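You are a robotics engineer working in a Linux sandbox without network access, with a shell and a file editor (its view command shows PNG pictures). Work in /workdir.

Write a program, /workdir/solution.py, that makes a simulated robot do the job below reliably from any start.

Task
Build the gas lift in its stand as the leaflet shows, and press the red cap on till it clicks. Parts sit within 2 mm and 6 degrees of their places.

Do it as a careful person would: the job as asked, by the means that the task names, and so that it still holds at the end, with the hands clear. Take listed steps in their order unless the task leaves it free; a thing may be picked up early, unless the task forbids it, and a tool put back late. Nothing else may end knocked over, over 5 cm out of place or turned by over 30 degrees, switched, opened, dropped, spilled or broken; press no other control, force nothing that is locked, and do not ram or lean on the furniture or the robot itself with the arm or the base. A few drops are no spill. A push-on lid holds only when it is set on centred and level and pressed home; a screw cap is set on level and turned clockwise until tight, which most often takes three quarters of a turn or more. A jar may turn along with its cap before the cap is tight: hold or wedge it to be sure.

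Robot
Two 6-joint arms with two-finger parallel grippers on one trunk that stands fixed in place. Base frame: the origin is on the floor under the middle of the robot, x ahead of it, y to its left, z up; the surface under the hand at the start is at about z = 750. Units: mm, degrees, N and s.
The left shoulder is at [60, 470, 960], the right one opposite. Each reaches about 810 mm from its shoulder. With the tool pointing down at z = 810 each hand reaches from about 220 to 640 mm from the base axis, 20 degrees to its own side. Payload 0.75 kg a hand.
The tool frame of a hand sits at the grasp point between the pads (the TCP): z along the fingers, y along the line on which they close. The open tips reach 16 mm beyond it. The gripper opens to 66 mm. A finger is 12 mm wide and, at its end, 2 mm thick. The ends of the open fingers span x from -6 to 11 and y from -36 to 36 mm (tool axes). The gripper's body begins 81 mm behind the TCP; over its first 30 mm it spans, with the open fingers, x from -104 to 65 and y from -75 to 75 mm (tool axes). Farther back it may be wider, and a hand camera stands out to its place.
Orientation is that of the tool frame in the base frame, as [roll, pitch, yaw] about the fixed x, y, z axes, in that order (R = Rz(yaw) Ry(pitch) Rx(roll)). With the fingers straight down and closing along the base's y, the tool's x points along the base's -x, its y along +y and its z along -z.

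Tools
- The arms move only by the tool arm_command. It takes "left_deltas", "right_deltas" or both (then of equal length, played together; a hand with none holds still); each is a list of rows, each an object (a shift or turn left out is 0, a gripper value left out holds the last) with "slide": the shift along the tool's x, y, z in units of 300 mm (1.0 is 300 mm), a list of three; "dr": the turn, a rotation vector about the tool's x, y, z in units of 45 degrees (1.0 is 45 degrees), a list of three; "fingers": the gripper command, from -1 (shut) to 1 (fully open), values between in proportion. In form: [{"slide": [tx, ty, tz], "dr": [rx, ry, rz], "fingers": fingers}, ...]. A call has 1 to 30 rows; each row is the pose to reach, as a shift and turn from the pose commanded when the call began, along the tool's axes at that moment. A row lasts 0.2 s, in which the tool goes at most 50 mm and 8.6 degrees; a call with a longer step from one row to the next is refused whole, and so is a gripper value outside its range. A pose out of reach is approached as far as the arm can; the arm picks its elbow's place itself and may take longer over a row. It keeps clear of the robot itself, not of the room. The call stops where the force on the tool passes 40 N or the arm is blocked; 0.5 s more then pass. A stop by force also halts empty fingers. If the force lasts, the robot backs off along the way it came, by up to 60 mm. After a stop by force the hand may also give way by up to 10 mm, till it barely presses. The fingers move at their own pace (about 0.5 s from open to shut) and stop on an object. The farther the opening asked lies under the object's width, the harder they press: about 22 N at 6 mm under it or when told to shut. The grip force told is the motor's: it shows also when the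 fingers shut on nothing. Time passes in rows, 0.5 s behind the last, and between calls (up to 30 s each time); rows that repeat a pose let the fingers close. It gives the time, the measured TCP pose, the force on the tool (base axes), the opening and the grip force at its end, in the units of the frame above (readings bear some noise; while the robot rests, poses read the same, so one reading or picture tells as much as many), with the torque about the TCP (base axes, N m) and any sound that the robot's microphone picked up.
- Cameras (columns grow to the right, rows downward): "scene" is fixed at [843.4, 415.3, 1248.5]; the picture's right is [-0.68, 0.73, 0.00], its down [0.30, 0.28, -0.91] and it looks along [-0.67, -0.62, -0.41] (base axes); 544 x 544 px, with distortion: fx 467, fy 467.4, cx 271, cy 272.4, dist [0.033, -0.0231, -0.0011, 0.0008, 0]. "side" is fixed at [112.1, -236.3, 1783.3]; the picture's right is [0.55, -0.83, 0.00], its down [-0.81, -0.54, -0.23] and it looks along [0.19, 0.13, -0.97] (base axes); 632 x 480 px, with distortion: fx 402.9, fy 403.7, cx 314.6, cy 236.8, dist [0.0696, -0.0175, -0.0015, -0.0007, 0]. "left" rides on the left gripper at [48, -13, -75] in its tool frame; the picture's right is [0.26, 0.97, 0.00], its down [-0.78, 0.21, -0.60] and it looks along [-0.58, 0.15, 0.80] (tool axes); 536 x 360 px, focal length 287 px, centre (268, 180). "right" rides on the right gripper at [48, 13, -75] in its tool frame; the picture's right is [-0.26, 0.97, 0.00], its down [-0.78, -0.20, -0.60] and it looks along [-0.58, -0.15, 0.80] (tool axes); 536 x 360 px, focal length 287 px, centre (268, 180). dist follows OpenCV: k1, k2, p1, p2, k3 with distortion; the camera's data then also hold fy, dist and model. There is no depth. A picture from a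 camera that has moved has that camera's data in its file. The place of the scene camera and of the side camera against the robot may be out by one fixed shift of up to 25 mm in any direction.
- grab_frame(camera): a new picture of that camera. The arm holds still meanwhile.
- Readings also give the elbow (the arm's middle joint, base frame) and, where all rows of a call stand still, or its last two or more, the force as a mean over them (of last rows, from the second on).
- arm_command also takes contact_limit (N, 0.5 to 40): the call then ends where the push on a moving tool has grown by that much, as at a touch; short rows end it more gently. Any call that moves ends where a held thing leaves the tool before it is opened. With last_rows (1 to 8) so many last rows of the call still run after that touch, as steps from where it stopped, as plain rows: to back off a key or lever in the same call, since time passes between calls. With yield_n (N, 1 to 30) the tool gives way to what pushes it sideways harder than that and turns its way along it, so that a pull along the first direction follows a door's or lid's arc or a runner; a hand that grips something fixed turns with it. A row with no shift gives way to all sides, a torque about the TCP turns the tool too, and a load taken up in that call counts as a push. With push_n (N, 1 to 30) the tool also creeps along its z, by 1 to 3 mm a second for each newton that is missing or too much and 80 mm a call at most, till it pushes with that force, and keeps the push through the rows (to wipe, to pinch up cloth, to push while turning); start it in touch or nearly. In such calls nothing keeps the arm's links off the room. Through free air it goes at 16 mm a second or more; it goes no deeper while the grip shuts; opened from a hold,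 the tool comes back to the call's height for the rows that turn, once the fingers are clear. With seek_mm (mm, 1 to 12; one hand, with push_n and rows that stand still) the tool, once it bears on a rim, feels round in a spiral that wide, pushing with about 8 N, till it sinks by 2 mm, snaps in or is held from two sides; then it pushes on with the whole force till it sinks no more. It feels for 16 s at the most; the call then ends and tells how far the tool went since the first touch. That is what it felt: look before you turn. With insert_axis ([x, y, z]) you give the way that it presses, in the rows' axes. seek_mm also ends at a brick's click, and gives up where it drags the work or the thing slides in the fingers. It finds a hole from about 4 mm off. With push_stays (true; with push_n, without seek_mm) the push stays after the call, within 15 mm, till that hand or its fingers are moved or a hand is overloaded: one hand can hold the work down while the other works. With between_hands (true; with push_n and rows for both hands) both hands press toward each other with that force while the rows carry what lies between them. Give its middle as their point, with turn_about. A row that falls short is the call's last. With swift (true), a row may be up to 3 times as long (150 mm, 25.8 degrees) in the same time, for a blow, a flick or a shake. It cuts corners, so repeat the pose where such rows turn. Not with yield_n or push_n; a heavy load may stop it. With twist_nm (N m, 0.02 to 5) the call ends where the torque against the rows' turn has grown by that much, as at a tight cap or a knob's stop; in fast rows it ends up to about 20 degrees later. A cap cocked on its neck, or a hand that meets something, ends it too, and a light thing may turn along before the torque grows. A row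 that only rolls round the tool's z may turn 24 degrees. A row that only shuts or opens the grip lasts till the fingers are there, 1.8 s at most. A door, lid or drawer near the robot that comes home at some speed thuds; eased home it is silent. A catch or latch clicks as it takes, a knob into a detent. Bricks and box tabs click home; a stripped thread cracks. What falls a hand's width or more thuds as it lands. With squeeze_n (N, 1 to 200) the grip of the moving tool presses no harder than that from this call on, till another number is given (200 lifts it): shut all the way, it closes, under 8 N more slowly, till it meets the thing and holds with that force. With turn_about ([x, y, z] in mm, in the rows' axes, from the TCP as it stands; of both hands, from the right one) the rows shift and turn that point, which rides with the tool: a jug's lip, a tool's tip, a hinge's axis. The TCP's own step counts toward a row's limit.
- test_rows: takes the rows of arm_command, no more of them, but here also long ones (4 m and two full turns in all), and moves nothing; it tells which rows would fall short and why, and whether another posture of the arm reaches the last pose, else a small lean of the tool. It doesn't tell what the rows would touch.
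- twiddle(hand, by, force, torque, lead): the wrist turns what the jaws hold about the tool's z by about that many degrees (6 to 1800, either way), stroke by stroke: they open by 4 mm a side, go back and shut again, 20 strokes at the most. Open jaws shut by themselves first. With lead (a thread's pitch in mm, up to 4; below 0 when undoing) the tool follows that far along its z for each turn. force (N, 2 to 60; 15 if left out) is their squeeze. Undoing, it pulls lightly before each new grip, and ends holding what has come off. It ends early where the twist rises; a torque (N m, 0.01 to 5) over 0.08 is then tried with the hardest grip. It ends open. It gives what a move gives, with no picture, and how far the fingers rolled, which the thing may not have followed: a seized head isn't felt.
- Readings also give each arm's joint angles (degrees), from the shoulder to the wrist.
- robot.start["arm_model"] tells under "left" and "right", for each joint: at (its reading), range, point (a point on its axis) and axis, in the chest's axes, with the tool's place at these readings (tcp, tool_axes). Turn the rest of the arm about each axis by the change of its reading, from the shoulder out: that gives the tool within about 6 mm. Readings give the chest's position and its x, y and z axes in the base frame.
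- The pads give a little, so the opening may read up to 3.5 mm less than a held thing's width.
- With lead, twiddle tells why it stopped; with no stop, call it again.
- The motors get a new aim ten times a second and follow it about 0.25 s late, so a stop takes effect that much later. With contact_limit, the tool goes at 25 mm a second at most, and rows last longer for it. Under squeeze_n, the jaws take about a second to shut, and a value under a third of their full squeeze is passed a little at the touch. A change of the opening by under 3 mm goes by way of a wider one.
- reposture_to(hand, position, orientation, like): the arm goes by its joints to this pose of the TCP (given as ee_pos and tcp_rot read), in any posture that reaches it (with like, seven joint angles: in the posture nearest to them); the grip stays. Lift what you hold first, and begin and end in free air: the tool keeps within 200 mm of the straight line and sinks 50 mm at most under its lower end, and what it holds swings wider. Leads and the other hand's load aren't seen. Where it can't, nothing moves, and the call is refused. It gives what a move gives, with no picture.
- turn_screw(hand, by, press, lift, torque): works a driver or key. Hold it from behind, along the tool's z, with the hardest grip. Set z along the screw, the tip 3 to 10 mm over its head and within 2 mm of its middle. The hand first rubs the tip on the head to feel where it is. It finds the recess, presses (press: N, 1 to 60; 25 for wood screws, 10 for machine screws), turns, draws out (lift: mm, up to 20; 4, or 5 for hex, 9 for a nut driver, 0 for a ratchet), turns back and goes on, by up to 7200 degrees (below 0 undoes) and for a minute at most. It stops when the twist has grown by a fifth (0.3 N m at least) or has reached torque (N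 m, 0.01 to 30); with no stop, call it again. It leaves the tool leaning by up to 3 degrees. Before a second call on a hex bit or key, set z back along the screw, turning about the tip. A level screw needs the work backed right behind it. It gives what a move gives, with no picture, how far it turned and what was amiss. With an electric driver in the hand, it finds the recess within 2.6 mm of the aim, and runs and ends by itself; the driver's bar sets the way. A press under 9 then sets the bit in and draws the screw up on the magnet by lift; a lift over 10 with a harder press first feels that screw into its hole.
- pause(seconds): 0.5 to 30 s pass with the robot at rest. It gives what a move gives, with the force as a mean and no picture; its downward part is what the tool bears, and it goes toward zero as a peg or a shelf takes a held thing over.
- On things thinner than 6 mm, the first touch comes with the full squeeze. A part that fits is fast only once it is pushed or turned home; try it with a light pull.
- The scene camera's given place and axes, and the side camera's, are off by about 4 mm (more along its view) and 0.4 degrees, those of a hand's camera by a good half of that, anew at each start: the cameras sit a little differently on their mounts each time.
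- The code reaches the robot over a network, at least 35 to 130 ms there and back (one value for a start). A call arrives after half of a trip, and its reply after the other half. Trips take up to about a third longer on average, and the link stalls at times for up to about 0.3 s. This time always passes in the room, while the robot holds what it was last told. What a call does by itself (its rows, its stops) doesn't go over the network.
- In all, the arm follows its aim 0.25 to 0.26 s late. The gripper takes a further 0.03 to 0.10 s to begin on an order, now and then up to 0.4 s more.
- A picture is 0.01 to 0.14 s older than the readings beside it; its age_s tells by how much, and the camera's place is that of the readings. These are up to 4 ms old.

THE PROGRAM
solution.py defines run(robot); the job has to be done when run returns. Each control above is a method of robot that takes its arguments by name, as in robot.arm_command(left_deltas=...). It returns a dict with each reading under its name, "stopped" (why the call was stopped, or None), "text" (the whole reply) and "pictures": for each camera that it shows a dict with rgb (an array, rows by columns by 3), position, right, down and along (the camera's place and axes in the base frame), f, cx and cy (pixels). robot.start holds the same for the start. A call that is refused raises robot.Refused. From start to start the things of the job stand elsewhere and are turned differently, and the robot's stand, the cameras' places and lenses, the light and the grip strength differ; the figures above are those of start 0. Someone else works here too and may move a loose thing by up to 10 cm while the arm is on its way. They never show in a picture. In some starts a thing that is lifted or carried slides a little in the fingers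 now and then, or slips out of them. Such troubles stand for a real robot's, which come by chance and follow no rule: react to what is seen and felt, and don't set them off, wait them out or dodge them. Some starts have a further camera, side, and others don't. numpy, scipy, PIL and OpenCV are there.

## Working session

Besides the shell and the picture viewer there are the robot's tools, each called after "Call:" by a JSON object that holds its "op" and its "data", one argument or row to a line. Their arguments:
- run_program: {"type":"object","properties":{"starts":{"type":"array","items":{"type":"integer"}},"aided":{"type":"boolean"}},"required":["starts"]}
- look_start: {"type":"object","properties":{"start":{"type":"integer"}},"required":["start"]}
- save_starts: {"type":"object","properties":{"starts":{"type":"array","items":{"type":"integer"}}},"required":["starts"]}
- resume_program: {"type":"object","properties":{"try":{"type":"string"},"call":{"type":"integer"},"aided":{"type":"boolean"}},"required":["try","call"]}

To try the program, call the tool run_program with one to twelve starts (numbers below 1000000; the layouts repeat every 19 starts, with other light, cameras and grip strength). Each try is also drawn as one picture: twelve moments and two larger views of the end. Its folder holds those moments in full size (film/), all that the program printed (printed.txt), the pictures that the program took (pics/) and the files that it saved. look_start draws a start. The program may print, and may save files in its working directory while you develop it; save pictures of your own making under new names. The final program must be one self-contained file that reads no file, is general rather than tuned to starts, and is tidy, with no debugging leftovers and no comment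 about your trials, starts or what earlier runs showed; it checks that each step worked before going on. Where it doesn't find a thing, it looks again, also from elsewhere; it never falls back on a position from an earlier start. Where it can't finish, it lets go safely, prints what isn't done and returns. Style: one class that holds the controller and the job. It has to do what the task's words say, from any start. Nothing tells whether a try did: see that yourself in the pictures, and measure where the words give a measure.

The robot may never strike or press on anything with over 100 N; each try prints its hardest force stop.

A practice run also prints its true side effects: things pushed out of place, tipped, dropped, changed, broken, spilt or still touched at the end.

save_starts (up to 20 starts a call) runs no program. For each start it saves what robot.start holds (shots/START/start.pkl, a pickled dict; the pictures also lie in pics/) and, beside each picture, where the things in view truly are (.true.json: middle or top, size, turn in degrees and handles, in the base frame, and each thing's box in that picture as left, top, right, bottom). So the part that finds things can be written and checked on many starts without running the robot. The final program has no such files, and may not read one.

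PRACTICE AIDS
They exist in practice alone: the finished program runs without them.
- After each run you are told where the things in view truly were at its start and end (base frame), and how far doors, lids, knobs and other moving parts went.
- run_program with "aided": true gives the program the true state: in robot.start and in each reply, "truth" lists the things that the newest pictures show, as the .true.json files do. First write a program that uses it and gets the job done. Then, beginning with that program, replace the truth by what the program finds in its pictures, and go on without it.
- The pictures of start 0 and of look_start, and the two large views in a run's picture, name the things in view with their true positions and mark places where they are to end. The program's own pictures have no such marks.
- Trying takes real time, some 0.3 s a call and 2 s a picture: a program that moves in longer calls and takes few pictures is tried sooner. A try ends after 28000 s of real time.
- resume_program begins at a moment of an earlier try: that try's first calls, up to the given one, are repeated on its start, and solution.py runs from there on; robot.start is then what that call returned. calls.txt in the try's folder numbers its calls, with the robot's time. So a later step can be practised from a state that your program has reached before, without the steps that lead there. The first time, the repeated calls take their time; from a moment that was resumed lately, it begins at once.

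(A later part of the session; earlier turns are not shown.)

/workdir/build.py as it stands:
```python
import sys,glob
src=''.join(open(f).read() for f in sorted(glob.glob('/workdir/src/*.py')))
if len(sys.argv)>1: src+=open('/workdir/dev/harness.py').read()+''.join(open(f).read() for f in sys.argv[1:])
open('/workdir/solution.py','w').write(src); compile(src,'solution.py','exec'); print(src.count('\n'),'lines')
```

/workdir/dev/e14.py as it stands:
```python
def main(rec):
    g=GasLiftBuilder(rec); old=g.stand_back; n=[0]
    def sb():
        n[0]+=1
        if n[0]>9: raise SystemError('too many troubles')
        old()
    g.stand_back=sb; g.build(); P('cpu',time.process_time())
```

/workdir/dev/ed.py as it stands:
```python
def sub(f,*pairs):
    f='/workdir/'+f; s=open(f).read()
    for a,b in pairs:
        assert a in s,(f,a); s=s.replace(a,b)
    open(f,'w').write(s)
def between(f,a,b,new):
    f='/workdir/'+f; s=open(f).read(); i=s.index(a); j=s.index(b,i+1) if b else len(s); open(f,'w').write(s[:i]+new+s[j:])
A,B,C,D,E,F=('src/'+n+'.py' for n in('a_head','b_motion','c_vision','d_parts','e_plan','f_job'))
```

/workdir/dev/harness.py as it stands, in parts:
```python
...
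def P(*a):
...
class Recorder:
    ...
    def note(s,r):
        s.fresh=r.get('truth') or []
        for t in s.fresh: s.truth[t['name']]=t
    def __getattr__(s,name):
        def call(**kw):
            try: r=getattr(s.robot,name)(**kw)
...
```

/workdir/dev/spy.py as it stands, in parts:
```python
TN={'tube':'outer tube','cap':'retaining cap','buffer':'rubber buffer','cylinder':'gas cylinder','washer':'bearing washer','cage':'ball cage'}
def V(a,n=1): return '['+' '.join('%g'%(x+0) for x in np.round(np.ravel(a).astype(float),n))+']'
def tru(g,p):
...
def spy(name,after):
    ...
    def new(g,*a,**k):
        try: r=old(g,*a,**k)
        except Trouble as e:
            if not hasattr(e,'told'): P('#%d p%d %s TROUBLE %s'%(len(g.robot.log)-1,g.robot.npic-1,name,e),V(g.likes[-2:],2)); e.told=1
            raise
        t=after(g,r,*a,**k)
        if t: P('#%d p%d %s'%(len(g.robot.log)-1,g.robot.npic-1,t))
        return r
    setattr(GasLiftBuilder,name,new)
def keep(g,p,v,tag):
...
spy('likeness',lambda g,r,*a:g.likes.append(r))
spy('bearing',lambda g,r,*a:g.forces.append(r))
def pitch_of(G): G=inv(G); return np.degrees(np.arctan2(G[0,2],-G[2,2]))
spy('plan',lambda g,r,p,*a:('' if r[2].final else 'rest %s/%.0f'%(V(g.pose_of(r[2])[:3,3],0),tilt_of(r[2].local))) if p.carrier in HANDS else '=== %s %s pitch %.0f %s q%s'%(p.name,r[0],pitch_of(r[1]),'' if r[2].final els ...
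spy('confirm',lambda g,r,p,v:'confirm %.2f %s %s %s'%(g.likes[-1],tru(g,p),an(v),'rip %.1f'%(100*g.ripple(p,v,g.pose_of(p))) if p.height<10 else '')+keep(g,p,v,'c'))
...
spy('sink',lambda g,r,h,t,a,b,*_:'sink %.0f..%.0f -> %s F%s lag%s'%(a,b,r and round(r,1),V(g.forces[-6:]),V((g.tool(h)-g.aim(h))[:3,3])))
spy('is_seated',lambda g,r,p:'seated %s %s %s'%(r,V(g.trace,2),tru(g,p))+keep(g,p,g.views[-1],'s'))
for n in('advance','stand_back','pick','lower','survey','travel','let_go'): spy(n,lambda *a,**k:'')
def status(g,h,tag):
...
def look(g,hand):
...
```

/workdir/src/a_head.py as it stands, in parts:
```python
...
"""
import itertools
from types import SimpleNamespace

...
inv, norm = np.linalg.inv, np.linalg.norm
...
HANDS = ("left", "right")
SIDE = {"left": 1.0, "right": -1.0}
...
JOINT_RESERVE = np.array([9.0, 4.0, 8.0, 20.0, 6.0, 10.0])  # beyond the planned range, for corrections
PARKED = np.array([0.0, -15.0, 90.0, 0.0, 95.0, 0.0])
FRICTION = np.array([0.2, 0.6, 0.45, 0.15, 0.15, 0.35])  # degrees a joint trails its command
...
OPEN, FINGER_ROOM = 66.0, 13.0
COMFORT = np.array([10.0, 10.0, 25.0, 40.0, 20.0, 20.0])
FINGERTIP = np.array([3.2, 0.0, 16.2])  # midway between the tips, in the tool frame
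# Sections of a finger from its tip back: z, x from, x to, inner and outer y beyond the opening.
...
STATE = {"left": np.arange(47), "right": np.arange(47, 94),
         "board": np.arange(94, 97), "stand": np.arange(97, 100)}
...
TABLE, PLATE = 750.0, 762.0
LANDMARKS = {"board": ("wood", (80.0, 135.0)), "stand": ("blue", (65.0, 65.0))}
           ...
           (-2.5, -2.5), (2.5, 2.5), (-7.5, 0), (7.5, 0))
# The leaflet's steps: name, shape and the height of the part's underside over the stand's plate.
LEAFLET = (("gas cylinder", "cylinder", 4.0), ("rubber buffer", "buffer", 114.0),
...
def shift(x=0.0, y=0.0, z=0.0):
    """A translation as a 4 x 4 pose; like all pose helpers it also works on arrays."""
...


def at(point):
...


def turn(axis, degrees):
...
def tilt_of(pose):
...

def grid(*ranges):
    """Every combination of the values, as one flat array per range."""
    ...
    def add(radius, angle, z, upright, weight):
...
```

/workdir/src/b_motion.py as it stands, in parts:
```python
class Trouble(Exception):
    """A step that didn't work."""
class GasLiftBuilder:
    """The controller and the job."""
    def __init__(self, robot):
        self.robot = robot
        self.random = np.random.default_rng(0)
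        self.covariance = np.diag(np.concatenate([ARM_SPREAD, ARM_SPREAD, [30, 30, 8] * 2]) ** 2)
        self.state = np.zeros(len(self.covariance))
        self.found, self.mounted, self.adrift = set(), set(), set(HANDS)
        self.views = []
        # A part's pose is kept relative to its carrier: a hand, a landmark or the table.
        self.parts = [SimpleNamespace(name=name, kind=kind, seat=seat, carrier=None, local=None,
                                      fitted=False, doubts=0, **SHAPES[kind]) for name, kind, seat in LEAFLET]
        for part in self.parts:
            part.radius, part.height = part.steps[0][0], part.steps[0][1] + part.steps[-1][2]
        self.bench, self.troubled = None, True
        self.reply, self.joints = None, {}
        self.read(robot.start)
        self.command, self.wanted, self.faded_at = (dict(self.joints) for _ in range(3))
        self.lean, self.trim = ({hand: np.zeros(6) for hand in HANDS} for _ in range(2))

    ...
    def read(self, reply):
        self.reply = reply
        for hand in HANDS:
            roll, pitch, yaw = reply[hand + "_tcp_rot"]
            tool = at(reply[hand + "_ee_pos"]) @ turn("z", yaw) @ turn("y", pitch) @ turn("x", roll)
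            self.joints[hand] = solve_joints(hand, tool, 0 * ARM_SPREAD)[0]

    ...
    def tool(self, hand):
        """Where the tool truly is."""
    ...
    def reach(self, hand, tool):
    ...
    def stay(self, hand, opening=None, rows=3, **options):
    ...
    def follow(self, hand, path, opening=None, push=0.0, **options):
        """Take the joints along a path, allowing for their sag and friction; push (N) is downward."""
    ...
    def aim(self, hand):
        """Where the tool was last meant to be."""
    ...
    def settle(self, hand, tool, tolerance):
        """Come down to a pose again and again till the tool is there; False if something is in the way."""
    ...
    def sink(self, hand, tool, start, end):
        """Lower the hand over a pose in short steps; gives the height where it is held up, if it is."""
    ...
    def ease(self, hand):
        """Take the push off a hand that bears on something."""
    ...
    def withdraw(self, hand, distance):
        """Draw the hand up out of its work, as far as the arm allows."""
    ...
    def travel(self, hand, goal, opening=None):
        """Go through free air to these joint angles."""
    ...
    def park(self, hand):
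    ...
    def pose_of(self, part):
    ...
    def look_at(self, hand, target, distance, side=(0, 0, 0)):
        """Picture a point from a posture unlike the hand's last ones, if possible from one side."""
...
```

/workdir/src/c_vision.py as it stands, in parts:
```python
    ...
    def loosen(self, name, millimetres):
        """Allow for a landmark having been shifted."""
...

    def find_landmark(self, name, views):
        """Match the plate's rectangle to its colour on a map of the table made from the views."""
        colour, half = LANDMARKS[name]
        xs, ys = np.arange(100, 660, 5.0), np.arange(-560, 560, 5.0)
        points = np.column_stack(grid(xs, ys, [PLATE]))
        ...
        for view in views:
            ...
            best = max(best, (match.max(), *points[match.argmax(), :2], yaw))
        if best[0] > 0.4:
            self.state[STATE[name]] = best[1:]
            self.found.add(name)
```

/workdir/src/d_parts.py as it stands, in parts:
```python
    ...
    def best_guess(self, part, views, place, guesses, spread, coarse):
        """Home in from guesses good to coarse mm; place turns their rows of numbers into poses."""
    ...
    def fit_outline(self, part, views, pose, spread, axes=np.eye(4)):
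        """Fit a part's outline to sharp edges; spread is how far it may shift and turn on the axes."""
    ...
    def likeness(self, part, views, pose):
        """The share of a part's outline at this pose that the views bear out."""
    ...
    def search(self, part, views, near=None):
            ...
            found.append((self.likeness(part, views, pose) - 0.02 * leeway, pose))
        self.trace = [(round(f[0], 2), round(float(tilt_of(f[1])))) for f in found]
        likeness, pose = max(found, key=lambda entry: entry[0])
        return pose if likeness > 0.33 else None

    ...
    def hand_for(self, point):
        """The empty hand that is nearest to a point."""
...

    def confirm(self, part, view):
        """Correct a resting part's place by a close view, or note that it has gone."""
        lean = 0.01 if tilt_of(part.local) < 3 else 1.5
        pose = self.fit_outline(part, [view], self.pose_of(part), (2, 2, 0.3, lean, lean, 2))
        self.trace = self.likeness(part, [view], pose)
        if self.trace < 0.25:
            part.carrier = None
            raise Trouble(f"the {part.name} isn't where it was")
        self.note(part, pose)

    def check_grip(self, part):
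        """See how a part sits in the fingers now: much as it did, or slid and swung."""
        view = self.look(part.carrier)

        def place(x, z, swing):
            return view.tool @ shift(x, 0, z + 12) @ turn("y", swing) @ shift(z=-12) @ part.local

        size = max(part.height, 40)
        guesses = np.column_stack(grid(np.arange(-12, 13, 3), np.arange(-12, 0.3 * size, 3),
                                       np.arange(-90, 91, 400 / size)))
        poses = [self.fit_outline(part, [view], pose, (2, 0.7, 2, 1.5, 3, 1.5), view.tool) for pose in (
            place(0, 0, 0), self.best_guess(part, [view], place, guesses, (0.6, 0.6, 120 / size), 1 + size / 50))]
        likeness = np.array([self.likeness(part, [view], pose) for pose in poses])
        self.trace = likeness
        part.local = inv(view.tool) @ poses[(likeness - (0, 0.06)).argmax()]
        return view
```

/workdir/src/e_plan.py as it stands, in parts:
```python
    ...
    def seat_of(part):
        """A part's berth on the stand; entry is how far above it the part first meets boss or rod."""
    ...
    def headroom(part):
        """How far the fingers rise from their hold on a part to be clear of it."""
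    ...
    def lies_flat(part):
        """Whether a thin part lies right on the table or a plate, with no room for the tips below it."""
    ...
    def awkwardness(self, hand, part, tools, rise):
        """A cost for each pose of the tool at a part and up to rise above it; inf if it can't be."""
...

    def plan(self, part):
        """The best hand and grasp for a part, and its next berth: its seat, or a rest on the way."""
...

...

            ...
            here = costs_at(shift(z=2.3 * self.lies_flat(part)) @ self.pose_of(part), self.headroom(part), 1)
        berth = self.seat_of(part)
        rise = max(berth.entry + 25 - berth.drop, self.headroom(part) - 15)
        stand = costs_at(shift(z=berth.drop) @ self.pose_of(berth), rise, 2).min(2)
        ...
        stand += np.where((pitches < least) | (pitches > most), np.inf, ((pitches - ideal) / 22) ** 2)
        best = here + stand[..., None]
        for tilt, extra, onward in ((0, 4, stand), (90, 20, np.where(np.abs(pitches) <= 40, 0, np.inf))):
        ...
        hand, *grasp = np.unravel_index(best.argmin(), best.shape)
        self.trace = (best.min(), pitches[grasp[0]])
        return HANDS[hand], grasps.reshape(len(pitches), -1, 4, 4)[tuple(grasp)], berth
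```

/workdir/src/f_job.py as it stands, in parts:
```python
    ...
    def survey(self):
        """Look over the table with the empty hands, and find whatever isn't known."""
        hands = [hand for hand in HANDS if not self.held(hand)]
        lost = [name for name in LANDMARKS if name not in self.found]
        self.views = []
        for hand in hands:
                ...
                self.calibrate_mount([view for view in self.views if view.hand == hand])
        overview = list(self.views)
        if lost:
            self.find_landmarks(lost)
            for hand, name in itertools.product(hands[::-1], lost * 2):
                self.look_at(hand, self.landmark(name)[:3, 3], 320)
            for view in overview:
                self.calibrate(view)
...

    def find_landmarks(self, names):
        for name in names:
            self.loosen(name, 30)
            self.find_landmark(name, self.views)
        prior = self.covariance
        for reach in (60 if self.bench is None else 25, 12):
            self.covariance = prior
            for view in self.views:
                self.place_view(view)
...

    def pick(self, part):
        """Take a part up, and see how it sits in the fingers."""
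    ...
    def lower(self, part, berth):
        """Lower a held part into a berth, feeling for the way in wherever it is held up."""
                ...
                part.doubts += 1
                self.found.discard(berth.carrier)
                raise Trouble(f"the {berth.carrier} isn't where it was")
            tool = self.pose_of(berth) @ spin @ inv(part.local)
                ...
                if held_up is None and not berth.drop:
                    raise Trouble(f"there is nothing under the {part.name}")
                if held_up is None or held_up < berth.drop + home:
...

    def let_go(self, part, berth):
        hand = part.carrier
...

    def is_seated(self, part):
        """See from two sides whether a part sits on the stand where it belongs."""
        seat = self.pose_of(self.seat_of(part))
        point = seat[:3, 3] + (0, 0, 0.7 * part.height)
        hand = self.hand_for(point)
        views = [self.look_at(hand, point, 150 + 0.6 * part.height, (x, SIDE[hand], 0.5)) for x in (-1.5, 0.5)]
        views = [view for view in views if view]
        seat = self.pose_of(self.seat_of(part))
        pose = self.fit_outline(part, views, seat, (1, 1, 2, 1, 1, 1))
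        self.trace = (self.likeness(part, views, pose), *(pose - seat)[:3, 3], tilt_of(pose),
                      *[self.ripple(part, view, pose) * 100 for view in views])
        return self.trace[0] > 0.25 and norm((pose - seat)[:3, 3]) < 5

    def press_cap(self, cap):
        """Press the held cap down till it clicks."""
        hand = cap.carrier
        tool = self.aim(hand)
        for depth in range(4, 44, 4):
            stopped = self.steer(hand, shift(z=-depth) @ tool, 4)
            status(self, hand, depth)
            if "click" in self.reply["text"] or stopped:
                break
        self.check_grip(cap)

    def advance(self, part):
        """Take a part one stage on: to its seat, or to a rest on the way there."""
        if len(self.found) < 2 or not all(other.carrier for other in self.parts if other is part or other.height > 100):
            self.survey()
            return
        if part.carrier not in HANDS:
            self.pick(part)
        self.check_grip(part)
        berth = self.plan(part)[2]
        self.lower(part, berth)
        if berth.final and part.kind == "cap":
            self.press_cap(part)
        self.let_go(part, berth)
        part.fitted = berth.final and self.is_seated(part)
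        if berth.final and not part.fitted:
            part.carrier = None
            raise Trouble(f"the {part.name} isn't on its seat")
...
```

```bash
cd /workdir && python - <<'EOF'
exec(open('dev/ed.py').read())
sub(A,('COMFORT = np.array([10.0, 10.0, 25.0, 40.0, 20.0, 20.0])\n',''),
 ('PARKED = ','COMFORT = np.array([10.0, 10.0, 25.0, 40.0, 20.0, 20.0])  # nearer to a limit, a posture is strained\nPARKED = '))
sub(B,('self.bench, self.troubled = None, True','self.bench, self.clicked = None, False'),
 ('        self.reply = reply\n','        self.reply = reply\n        self.clicked |= any(sound in str(reply.get("heard")) for sound in ("click", "snap"))\n'))
between(D,'    def confirm(self',None,'''    def confirm(self, part, view):
        """Correct a resting part's place by a close view, or note that it has gone."""
        lean = 0.01 if tilt_of(part.local) < 3 else 1.5
        pose = self.fit_outline(part, [view], self.pose_of(part), (2, 2, 0.3, lean, lean, 2))
        if self.likeness(part, [view], pose) < 0.25:
            part.carrier = None
            raise Trouble(f"the {part.name} isn't where it was")
        self.note(part, pose)
        ripple = self.ripple(part, view, pose)
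        if part.kind == "cage" and ripple < 0.025 or part.kind == "washer" and ripple > 0.07:
            for other in self.parts:
                if other.height < 10 and other.kind != part.kind and not other.fitted and not part.doubts:
                    part.doubts += 1
                    part.carrier, part.local, other.carrier, other.local = (
                        other.carrier, other.local, part.carrier, part.local)
                    raise Trouble(f"what was taken for the {part.name} is the {other.name}")

    def check_grip(self, part):
        """See how a part sits in the fingers now: much as it did, or slid and swung."""
        view, size = self.look(part.carrier), max(part.height, 40)

        def place(x, z, swing):
            return view.tool @ shift(x, 0, z + 12) @ turn("y", swing) @ shift(z=-12) @ part.local

        guesses = grid(np.arange(-12, 13, 3), np.arange(-12, 0.3 * size, 3), np.arange(-90, 91, 400 / size))
        slid = self.best_guess(part, [view], place, np.column_stack(guesses), (0.6, 0.6, 120 / size), 1 + size / 50)
        same, slid = (self.fit_outline(part, [view], pose, (2, 0.7, 2, 1.5, 3, 1.5), view.tool)
                      for pose in (place(0, 0, 0), slid))
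        gain = self.likeness(part, [view], slid) - self.likeness(part, [view], same)
        part.local = inv(view.tool) @ (slid if gain > 0.04 + tilt_of(inv(same) @ slid) / 800 else same)
        return view

''')
between(E,'    def plan(self',"        berth = self.seat_of(part)\n",'''    def plan(self, part, to_seat=True):
        """The best hand and grasp for a part, and its next berth: its seat, or a rest on the way."""
        pitches, spins = np.arange(-150, 151, 10), turn("z", np.arange(0, 360, 7.5))
        height, depth = (part.height / 2,) * 2 if self.lies_flat(part) else part.hold
        height = np.interp(np.abs(pitches), (50, 80, 100, 130), (height, *[part.height / 2] * 2, part.height - height))
        grasps = spins @ (shift(z=height) @ turn("y", 180 + pitches) @ at((0, 0, depth) - FINGERTIP))[:, None]

        def costs_at(pose, rise, every):
            tools = pose @ grasps[:, ::every].reshape(-1, 4, 4)
            return np.reshape([self.awkwardness(hand, part, tools, rise) for hand in HANDS], (2, len(pitches), -1))

        if part.carrier in HANDS:
            held = np.abs(pitches - np.degrees(np.arctan2(part.local[0, 2], -part.local[2, 2]))).argmin()
            grasps[held] = spins @ inv(part.local)
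            here = np.full((2, len(pitches), 1), np.inf)
            here[HANDS.index(part.carrier), held] = 0
        else:
            here = costs_at(shift(z=2.3 * self.lies_flat(part)) @ self.pose_of(part), self.headroom(part), 1)
''')
sub(E,('best = here + stand[..., None]','best = here + np.where(to_seat, stand[..., None], np.inf)'),
 ('        self.trace = (best.min(), pitches[grasp[0]])\n',''),
 ('grasps.reshape(len(pitches), -1, 4, 4)[tuple(grasp)]','grasps[tuple(grasp)]'))
sub(D,('        self.trace = [(round(f[0], 2), round(float(tilt_of(f[1])))) for f in found]\n',''))
sub(F,('''        lost = [name for name in LANDMARKS if name not in self.found]
        self.views = []''','''        self.views = []'''),
 ('''        overview = list(self.views)
        if lost:
            self.find_landmarks(lost)
''','''        overview = list(self.views)
        lost = [name for name in LANDMARKS
                if sum((name in view.anchors) - (name in view.doubts) for view in overview) < (name not in self.found)]
        if lost:
            self.find_landmarks(lost)
'''),
 ('''            self.find_landmark(name, self.views)
        prior''','''            self.find_landmark(name, self.views)
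        prior'''),
 ('''                    raise Trouble(f"there is nothing under''','''                    self.found.discard(berth.carrier)
                    raise Trouble(f"there is nothing under'''))
between(F,'    def find_landmarks','        prior = ','''    def find_landmarks(self, names):
        """Find the board or the stand anew in the latest views, and fit the arms' models to them."""
        self.found -= set(names)
        for name in names:
            self.loosen(name, 30)
            self.state[STATE[name]] = self.spot_landmark(name, self.views)
        self.found |= set(names)
''')
sub(C,('def find_landmark(self','def spot_landmark(self'),('''        if best[0] > 0.4:
            self.state[STATE[name]] = best[1:]
            self.found.add(name)
''','''        if best[0] < 0.4:
            raise Trouble(f"the {name} isn't to be seen")
        return best[1:]
'''))
between(F,'    def is_seated',None,'''    def is_seated(self, part):
        """See from two sides whether a part sits on the stand where it belongs."""
        berth = self.seat_of(part)
        point = self.pose_of(berth)[:3, 3] + (0, 0, 0.7 * part.height)
        hand = self.hand_for(point)
        views = [self.look_at(hand, point, 135 + 0.7 * part.height, (x, SIDE[hand], 0.5)) for x in (-1.5, 0.5)]
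        views, seat = [view for view in views if view], self.pose_of(berth)
        if not views:
            raise Trouble("the stand can't be looked at")
        pose = self.fit_outline(part, views, seat, (1, 1, 2, 1, 1, 1))
        balls = part.height < 10 and any(self.ripple(part, view, pose) > 0.022 for view in views)
        return (self.likeness(part, views, pose) > 0.3 and norm((pose - seat)[:3, 3]) < 5
                and balls == (part.kind == "cage"))

    def check_seat(self, part):
        """Count a part as fitted if it is seen on its seat, and else as lost."""
        self.note(part, self.pose_of(self.seat_of(part)))
        part.fitted = self.is_seated(part)
        if not part.fitted:
            part.carrier = None
            raise Trouble(f"the {part.name} isn't on its seat")

    def advance(self, part):
        """Take a part one stage on: to its seat, or to a rest on the way there."""
        if len(self.found) < 2 or not all(other.carrier for other in self.parts if other is part or other.height > 100):
            self.survey()
        if not part.carrier:
            return self.check_seat(part)
        if part.carrier not in HANDS:
            self.pick(part)
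        self.check_grip(part)
        self.clicked = False
        if self.put_down(part).final:
            self.check_seat(part)

    def press_cap(self, cap):
        """Press on the cap with the shut fingertips, harder and harder till it clicks."""
        pitch, spin = grid(np.arange(-40, 41, 10), np.arange(0, 360, 10))
        presses = (shift(z=cap.height + 4) @ turn("z", spin) @ turn("y", 180 + pitch)
                   @ shift(np.clip(0.3 * pitch, -4, 4)) @ at(-FINGERTIP))
        costs = np.array([self.awkwardness(hand, cap, self.pose_of(cap) @ presses, 45) for hand in HANDS])
        if np.isinf(costs.min()):
            raise Trouble("neither hand can press on the cap")
        hand, press = HANDS[costs.min(1).argmin()], presses[costs.min(0).argmin()]
        self.park(HANDS[hand == "left"])
        self.travel(hand, self.reach(hand, shift(z=40) @ self.pose_of(cap) @ press)[0], 40)
        for height, opening, tolerance in ((14, 40, 3), (8, 0, 1.1)):
            self.confirm(cap, self.look(hand))
            self.stay(hand, opening)
            self.settle(hand, shift(z=height) @ self.pose_of(cap) @ press, tolerance)
        if self.sink(hand, self.pose_of(cap) @ press, 8, -12) is None:
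            raise Trouble("the fingers missed the cap")
        for push in range(4, 48, 4):
            if self.clicked or self.follow(hand, [self.wanted[hand]], push=push):
                break
            if norm((self.tool(hand) - self.pose_of(cap) @ press)[:3, 3]) > 9:
                raise Trouble("the fingers slid off the cap")
        if not self.clicked:
            raise Trouble("the cap didn't click")
        self.withdraw(hand, 60)
        self.check_seat(cap)

    def stand_back(self):
        for hand in HANDS:
            self.withdraw(hand, max(TABLE + 240 - self.tool(hand)[2, 3], 0))

    def leave(self):
        """Set down whatever is held, and take both hands away."""
        for hand in HANDS:
            with contextlib.suppress(Trouble, self.robot.Refused):
                if self.held(hand):
                    self.put_down(self.held(hand), to_seat=False)
            with contextlib.suppress(Trouble, self.robot.Refused):
                if self.held(hand):
                    self.sink(hand, self.aim(hand), 0, TABLE - self.aim(hand)[2, 3])
                    self.let_go(self.held(hand), self.pose_of(self.held(hand)), 0)
        for hand in HANDS:
            with contextlib.suppress(Trouble, self.robot.Refused):
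                self.park(hand)

    def undone(self):
        """The parts that aren't on the stand yet, or the cap while it hasn't clicked."""
        return [part for part in self.parts if not part.fitted or part.kind == "cap" and not self.clicked]

    def build(self):
        """Fit the parts in the leaflet's order, beginning a step anew where it goes wrong."""
        self.stand_back()
        while self.undone() and self.undone()[0].attempts < ATTEMPTS:
            part = self.undone()[0]
            part.attempts += 1
            try:
                (self.press_cap if part.fitted and part.carrier else self.advance)(part)
            except (Trouble, self.robot.Refused) as trouble:
                print(f"Trouble: {trouble}.")
                self.stand_back()
        self.leave()
        for part in self.undone():
            print(f"Not done: the {part.name} {'has not clicked' if part.fitted else 'is not fitted'}.")
        if not self.undone():
            print("The gas lift is built and its cap has clicked.")


def run(robot):
    GasLiftBuilder(robot).build()
''')
between(F,'    def let_go','    def is_seated','''    def let_go(self, part, pose, entry):
        hand = part.carrier
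        self.ease(hand)
        self.note(part, pose)
        self.stay(hand, 2 * part.radius + FINGER_ROOM)
        self.withdraw(hand, max(entry + 25, self.headroom(part)))

    def put_down(self, part, to_seat=True):
        """Leave a held part in its next berth, and give that berth."""
        berth = self.plan(part, to_seat)[2]
        self.lower(part, berth)
        self.let_go(part, self.pose_of(berth), berth.entry)
        return berth

''')
sub(A,('import itertools\n','import contextlib\nimport itertools\n'),('# The leaflet\'s steps','ATTEMPTS = 10  # for each part\n# The leaflet\'s steps'))
sub(B,('fitted=False, doubts=0,','fitted=False, doubts=0, attempts=0,'))
sub('dev/spy.py',("'seated %s %s %s'%(r,V(g.trace,2),tru(g,p))","'seated %s %.2f d%s rip%s %s'%(r,g.likes[-1],V((g.fits[-1]-g.pose_of(g.seat_of(p)))[:3,3]),V(g.rips[-2:]) if p.height<10 else '',tru(g,p))"),
 ("spy('bearing'","GasLiftBuilder.fits=[]; GasLiftBuilder.rips=[]; spy('fit_outline',lambda g,r,*a:g.fits.append(r)); spy('ripple',lambda g,r,*a:g.rips.append(100*r))\nspy('bearing'"),
 ("'let_go')","'let_go','press_cap')"),("lambda g,r,p,*a:('' if r[2]","lambda g,r,p,*a,**k:('' if r[2]"))
sub('dev/harness.py',("            return r\n        return call","            if r.get('heard'): P('  #%d HEARD'%(len(s.log)-1),r['heard'],r.get('left_force'),r.get('right_force'))\n            return r\n        return call"),
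 ("        for t in s.fresh: s.truth[t['name']]=t","""        for t in s.fresh:
            o=s.truth.get(t['name']); s.truth[t['name']]=t
            if o and norm(np.subtract(o['centre'],t['centre']))>8 and t['name'] not in('bearing washer',s.__dict__.get('busy')): P('  #%d MOVED'%(len(s.log)-1),t['name'],o['centre'],t['centre'],t['tilt'])"""))
open('dev/e14.py','w').write('''def main(rec):
    g=GasLiftBuilder(rec); go(g)
''')
open('dev/spy.py','a').write('''def go(g):
    old=g.stand_back; n=[0]; pick=g.pick
    def sb():
        n[0]+=1
        if n[0]>7: raise SystemError('too many troubles')
        old()
    def pk(p): pick(p); g.robot.busy=TN[p.kind]
    g.stand_back=sb; g.pick=pk; g.build(); P('END',[p.name for p in g.undone()],'cpu %.0f'%time.process_time())
''')
EOF
python build.py dev/spy.py dev/e14.py
```

```text
1541 lines
```

Call:
{"op": "run_program", "data": {
  "starts": [0,3,5,6],
  "aided": true
}}

```text
start 0: the program ran to its end; ended at 628 s after 322 calls; force stops 0; side effects: none; picture: runs/017_start0/film.png
truly, at the start (base frame, mm): gas lift stand middle [323.0, 171.0, 771.0], turned -89.0 degrees; gas cylinder middle [335.0, -50.0, 851.0], turned -93.0 degrees; rubber buffer middle [286.0, -232.0, 770.0], turned -16.0 degrees; bearing washer middle [248.0, -101.0, 771.0], turned -93.0 degrees; ball cage middle [244.0, -165.0, 772.0], turned -93.0 degrees; bearing washer middle [241.0, -230.0, 771.0], turned -93.0 degrees; outer tube middle [205.0, -372.0, 775.0], turned -3.0 degrees; retaining cap middle [277.0, 21.0, 761.0], turned 5.0 degrees; tension knob middle [614.0, -389.0, 846.0], turned to 720.0 degrees (shut 0.0, open 2160.0); rocking housing middle [669.0, -385.0, 809.0], turned to -0.0 degrees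 (shut 0.0, open 12.0); gas lift column middle [696.0, -384.0, 1078.0], slid to 100.0 (shut 0.0, open 100.0); gas lift leaflet middle [620.0, 40.0, 963.0], turned -90.0 degrees; height lever middle [689.0, -592.0, 800.0], turned to -0.0 degrees (shut 0.0, open 10.0); tilt mechanism middle [680.0, -385.0, 773.0], turned -86.0 degrees; screw middle [486.0, 274.0, 821.0], turned -90.0 degrees; gas lift parts board middle [291.0, -138.0, 766.0], turned -93.0 degrees
truly, at the end (base frame, mm): gas lift stand middle [323.0, 171.0, 771.0], turned -89.0 degrees; gas cylinder middle [323.0, 172.0, 855.0], turned -59.0 degrees; rubber buffer middle [323.0, 172.0, 884.0], turned 68.0 degrees; bearing washer middle [323.0, 172.0, 917.0], turned -151.0 degrees; ball cage middle [323.0, 172.0, 921.0], turned -151.0 degrees; bearing washer middle [323.0, 172.0, 925.0], turned -146.0 degrees; outer tube middle [205.0, -372.0, 775.0], turned -3.0 degrees; retaining cap middle [277.0, 21.0, 761.0], turned 5.0 degrees; screw middle [486.0, 274.0, 821.0], turned -90.0 degrees; gas lift leaflet middle [620.0, 40.0, 963.0], turned -90.0 degrees; gas lift column middle [696.0, -384.0, 1078.0], slid to 100.0 (shut 0.0, open 100.0); screw middle [590.0, 419.0, 769.0], turned -159.0 degrees; screw middle [592.0, 425.0, 766.0], turned -45.0 degrees; chair seat middle [678.0, 82.0, 790.0], turned -90.0 degrees; screw middle [619.0, 428.0, 770.0], turned -86.0 degrees; screw middle [604.0, 448.0, 767.0], turned 120.0 degrees
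truly, parts that move: tension knob turns from 0 (shut) to 2160 (open) degrees: 720 at the start, 720 to 720 on the way, 720 at the end; rocking housing turns from 0 (shut) to 12 (open) degrees: -0 at the start, -0 to -0 on the way, -0 at the end; gas lift column slides from 0 (shut) to 100 (open) mm: 100 at the start, 100 to 100 on the way, 100 at the end; height lever turns from 0 (shut) to 10 (open) degrees: -0 at the start, -0 to -0 on the way, -0 at the end
Trouble: neither hand can deal with the outer tube.
Trouble: neither hand can deal with the outer tube.
Trouble: neither hand can deal with the outer tube.
Trouble: neither hand can deal with the outer tube.
Trouble: neither hand can deal with the outer tube.
Trouble: neither hand can deal with the outer tube.
Trouble: neither hand can deal with the outer tube.
  try: main(rec)
         ~~~~^^^^^
  File "solution.py", line 1541, in main
    g=GasLiftBuilder(rec); go(g)
                           ~~^^^
  File "solution.py", line 1539, in go
    g.stand_back=sb; g.pick=pk; g.build(); P('END',[p.name for p in g.undone()],'cpu %.0f'%time.process_time())
                                ~~~~~~~^^
  File "solution.py", line 1437, in build
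    self.stand_back()
    ~~~~~~~~~~~~~~~^^
  File "solution.py", line 1536, in sb
    if n[0]>7: raise SystemError('too many troubles')
               ^^^^^^^^^^^^^^^^^^^^^^^^^^^^^^^^^^^^^^
SystemError: too many troubles

start 3: the program ran to its end; ended at 861 s after 450 calls; force stops 0; side effects: none; picture: runs/017_start3/film.png
truly, at the start (base frame, mm): gas lift stand middle [448.0, 207.0, 771.0], turned 111.0 degrees; gas cylinder middle [507.0, -10.0, 851.0], turned -92.0 degrees; rubber buffer middle [477.0, 50.0, 764.0], turned 79.0 degrees; bearing washer middle [420.0, -61.0, 771.0], turned -92.0 degrees; ball cage middle [417.0, -126.0, 772.0], turned -92.0 degrees; bearing washer middle [414.0, -191.0, 771.0], turned -92.0 degrees; outer tube middle [417.0, -339.0, 774.0], turned 179.0 degrees; retaining cap middle [391.0, 73.0, 759.0], turned -155.0 degrees; gas lift parts board middle [463.0, -98.0, 766.0], turned -92.0 degrees; screw middle [636.0, 324.0, 821.0], turned -90.0 degrees
truly, at the end (base frame, mm): gas lift stand middle [448.0, 207.0, 771.0], turned 111.0 degrees; gas cylinder middle [447.0, 207.0, 855.0], turned -119.0 degrees; rubber buffer middle [446.0, 207.0, 884.0], turned 88.0 degrees; bearing washer middle [447.0, 208.0, 917.0], turned -149.0 degrees; ball cage middle [447.0, 208.0, 921.0], turned -134.0 degrees; bearing washer middle [447.0, 207.0, 924.0], turned 17.0 degrees; outer tube middle [447.0, 207.0, 867.0], turned -19.0 degrees; retaining cap middle [447.0, 207.0, 940.0], turned -136.0 degrees; screw middle [636.0, 324.0, 821.0], turned -90.0 degrees
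truly, parts that move: tension knob turns from 0 (shut) to 2160 (open) degrees: 720 at the start, 720 to 720 on the way, 720 at the end; rocking housing turns from 0 (shut) to 12 (open) degrees: -0 at the start, -0 to -0 on the way, -0 at the end; height lever turns from 0 (shut) to 10 (open) degrees: -0 at the start, -0 to -0 on the way, -0 at the end; spares carton back bottom flap turns from 90 (shut) to 0 (open) degrees: 0 at the start, 0 to 0 on the way, 0 at the end
Trouble: the outer tube slipped out of the fingers.
The gas lift is built and its cap has clicked.

start 5: the program ran to its end; ended at 843 s after 458 calls; force stops 0; side effects: none; picture: runs/017_start5/film.png
truly, at the start (base frame, mm): gas lift stand middle [363.0, 167.0, 771.0], turned 56.0 degrees; gas cylinder middle [456.0, 3.0, 851.0], turned -90.0 degrees; rubber buffer middle [323.0, -139.0, 758.0], turned 66.0 degrees; bearing washer middle [371.0, -52.0, 771.0], turned -90.0 degrees; ball cage middle [372.0, -117.0, 772.0], turned -90.0 degrees; bearing washer middle [372.0, -182.0, 771.0], turned -90.0 degrees; outer tube middle [482.0, -335.0, 775.0], turned 2.0 degrees; retaining cap middle [351.0, -285.0, 759.0], turned -92.0 degrees; tension knob middle [714.0, -339.0, 846.0], turned to 720.0 degrees (shut 0.0, open 2160.0); gas lift parts board middle [417.0, -87.0, 766.0], turned -90.0 degrees; gas lift column middle [796.0, -334.0, 1078.0], slid to 100.0 (shut 0.0, open 100.0); rocking housing middle [769.0, -335.0, 809.0], turned to -0.0 degrees (shut 0.0, open 12.0); flat screwdriver middle [768.0, -142.0, 764.0], turned 6.0 degrees; tilt mechanism middle [780.0, -335.0, 773.0], turned -86.0 degrees
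truly, at the end (base frame, mm): gas lift stand middle [363.0, 167.0, 771.0], turned 56.0 degrees; gas cylinder middle [362.0, 167.0, 855.0], turned -102.0 degrees; rubber buffer middle [362.0, 167.0, 884.0], turned 118.0 degrees; bearing washer middle [362.0, 167.0, 917.0], turned -2.0 degrees; ball cage middle [362.0, 167.0, 921.0], turned -152.0 degrees; outer tube middle [363.0, 166.0, 867.0], turned 85.0 degrees; retaining cap middle [363.0, 167.0, 940.0], turned -43.0 degrees; screw middle [586.0, 324.0, 821.0], turned -90.0 degrees
truly, parts that move: tension knob turns from 0 (shut) to 2160 (open) degrees: 720 at the start, 720 to 720 on the way, 720 at the end; gas lift column slides from 0 (shut) to 100 (open) mm: 100 at the start, 100 to 100 on the way, 100 at the end; rocking housing turns from 0 (shut) to 12 (open) degrees: -0 at the start, -0 to -0 on the way, -0 at the end; height lever turns from 0 (shut) to 10 (open) degrees: -0 at the start, -0 to -0 on the way, -0 at the end
The gas lift is built and its cap has clicked.

start 6: the program ran to its end; ended at 733 s after 335 calls; force stops 0; side effects: none; picture: runs/017_start6/film.png
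truly, at the start (base frame, mm): gas lift stand middle [317.0, 139.0, 771.0], turned -15.0 degrees; gas cylinder middle [379.0, -13.0, 851.0], turned -87.0 degrees; rubber buffer middle [433.0, 113.0, 758.0], turned -76.0 degrees; bearing washer middle [297.0, -73.0, 771.0], turned -87.0 degrees; ball cage middle [301.0, -138.0, 772.0], turned -87.0 degrees; bearing washer middle [304.0, -203.0, 771.0], turned -87.0 degrees; outer tube middle [418.0, -313.0, 813.0], turned -57.0 degrees; retaining cap middle [254.0, -221.0, 759.0], turned 141.0 degrees; gas lift parts board middle [344.0, -106.0, 766.0], turned -87.0 degrees; screw middle [536.0, 274.0, 821.0], turned -90.0 degrees; gas lift leaflet middle [670.0, 40.0, 963.0], turned -90.0 degrees
truly, at the end (base frame, mm): gas lift stand middle [317.0, 139.0, 771.0], turned -15.0 degrees; gas cylinder middle [316.0, 140.0, 855.0], turned -86.0 degrees; rubber buffer middle [316.0, 139.0, 884.0], turned -57.0 degrees; bearing washer middle [316.0, 140.0, 917.0], turned -4.0 degrees; ball cage middle [316.0, 140.0, 921.0], turned -145.0 degrees; bearing washer middle [316.0, 140.0, 925.0], turned 51.0 degrees; outer tube middle [418.0, -313.0, 813.0], turned -57.0 degrees; retaining cap middle [254.0, -221.0, 759.0], turned 141.0 degrees; gas lift parts board middle [343.0, -104.0, 766.0], turned -87.0 degrees; gas lift leaflet middle [670.0, 40.0, 963.0], turned -90.0 degrees; screw middle [536.0, 274.0, 821.0], turned -90.0 degrees; cross-head screwdriver middle [566.0, 450.0, 764.0], turned -95.0 degrees
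truly, parts that move: gas lift column slides from 0 (shut) to 100 (open) mm: 100 at the start, 100 to 100 on the way, 100 at the end; tension knob turns from 0 (shut) to 2160 (open) degrees: 720 at the start, 720 to 720 on the way, 720 at the end; rocking housing turns from 0 (shut) to 12 (open) degrees: -0 at the start, -0 to -0 on the way, -0 at the end; height lever turns from 0 (shut) to 10 (open) degrees: -0 at the start, -0 to -0 on the way, -0 at the end
Trouble: the ball cage isn't on its seat.
Trouble: what was taken for the ball cage is the upper washer.
Trouble: the ball cage isn't on its seat.
Trouble: the ball cage isn't on its seat.
Trouble: neither hand can deal with the ball cage.
Trouble: neither hand can deal with the ball cage.
Trouble: neither hand can deal with the ball cage.
  try: main(rec)
         ~~~~^^^^^
  File "solution.py", line 1541, in main
    g=GasLiftBuilder(rec); go(g)
                           ~~^^^
  File "solution.py", line 1539, in go
    g.stand_back=sb; g.pick=pk; g.build(); P('END',[p.name for p in g.undone()],'cpu %.0f'%time.process_time())
                                ~~~~~~~^^
  File "solution.py", line 1437, in build
    self.stand_back()
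    ~~~~~~~~~~~~~~~^^
  File "solution.py", line 1536, in sb
    if n[0]>7: raise SystemError('too many troubles')
               ^^^^^^^^^^^^^^^^^^^^^^^^^^^^^^^^^^^^^^
SystemError: too many troubles
```

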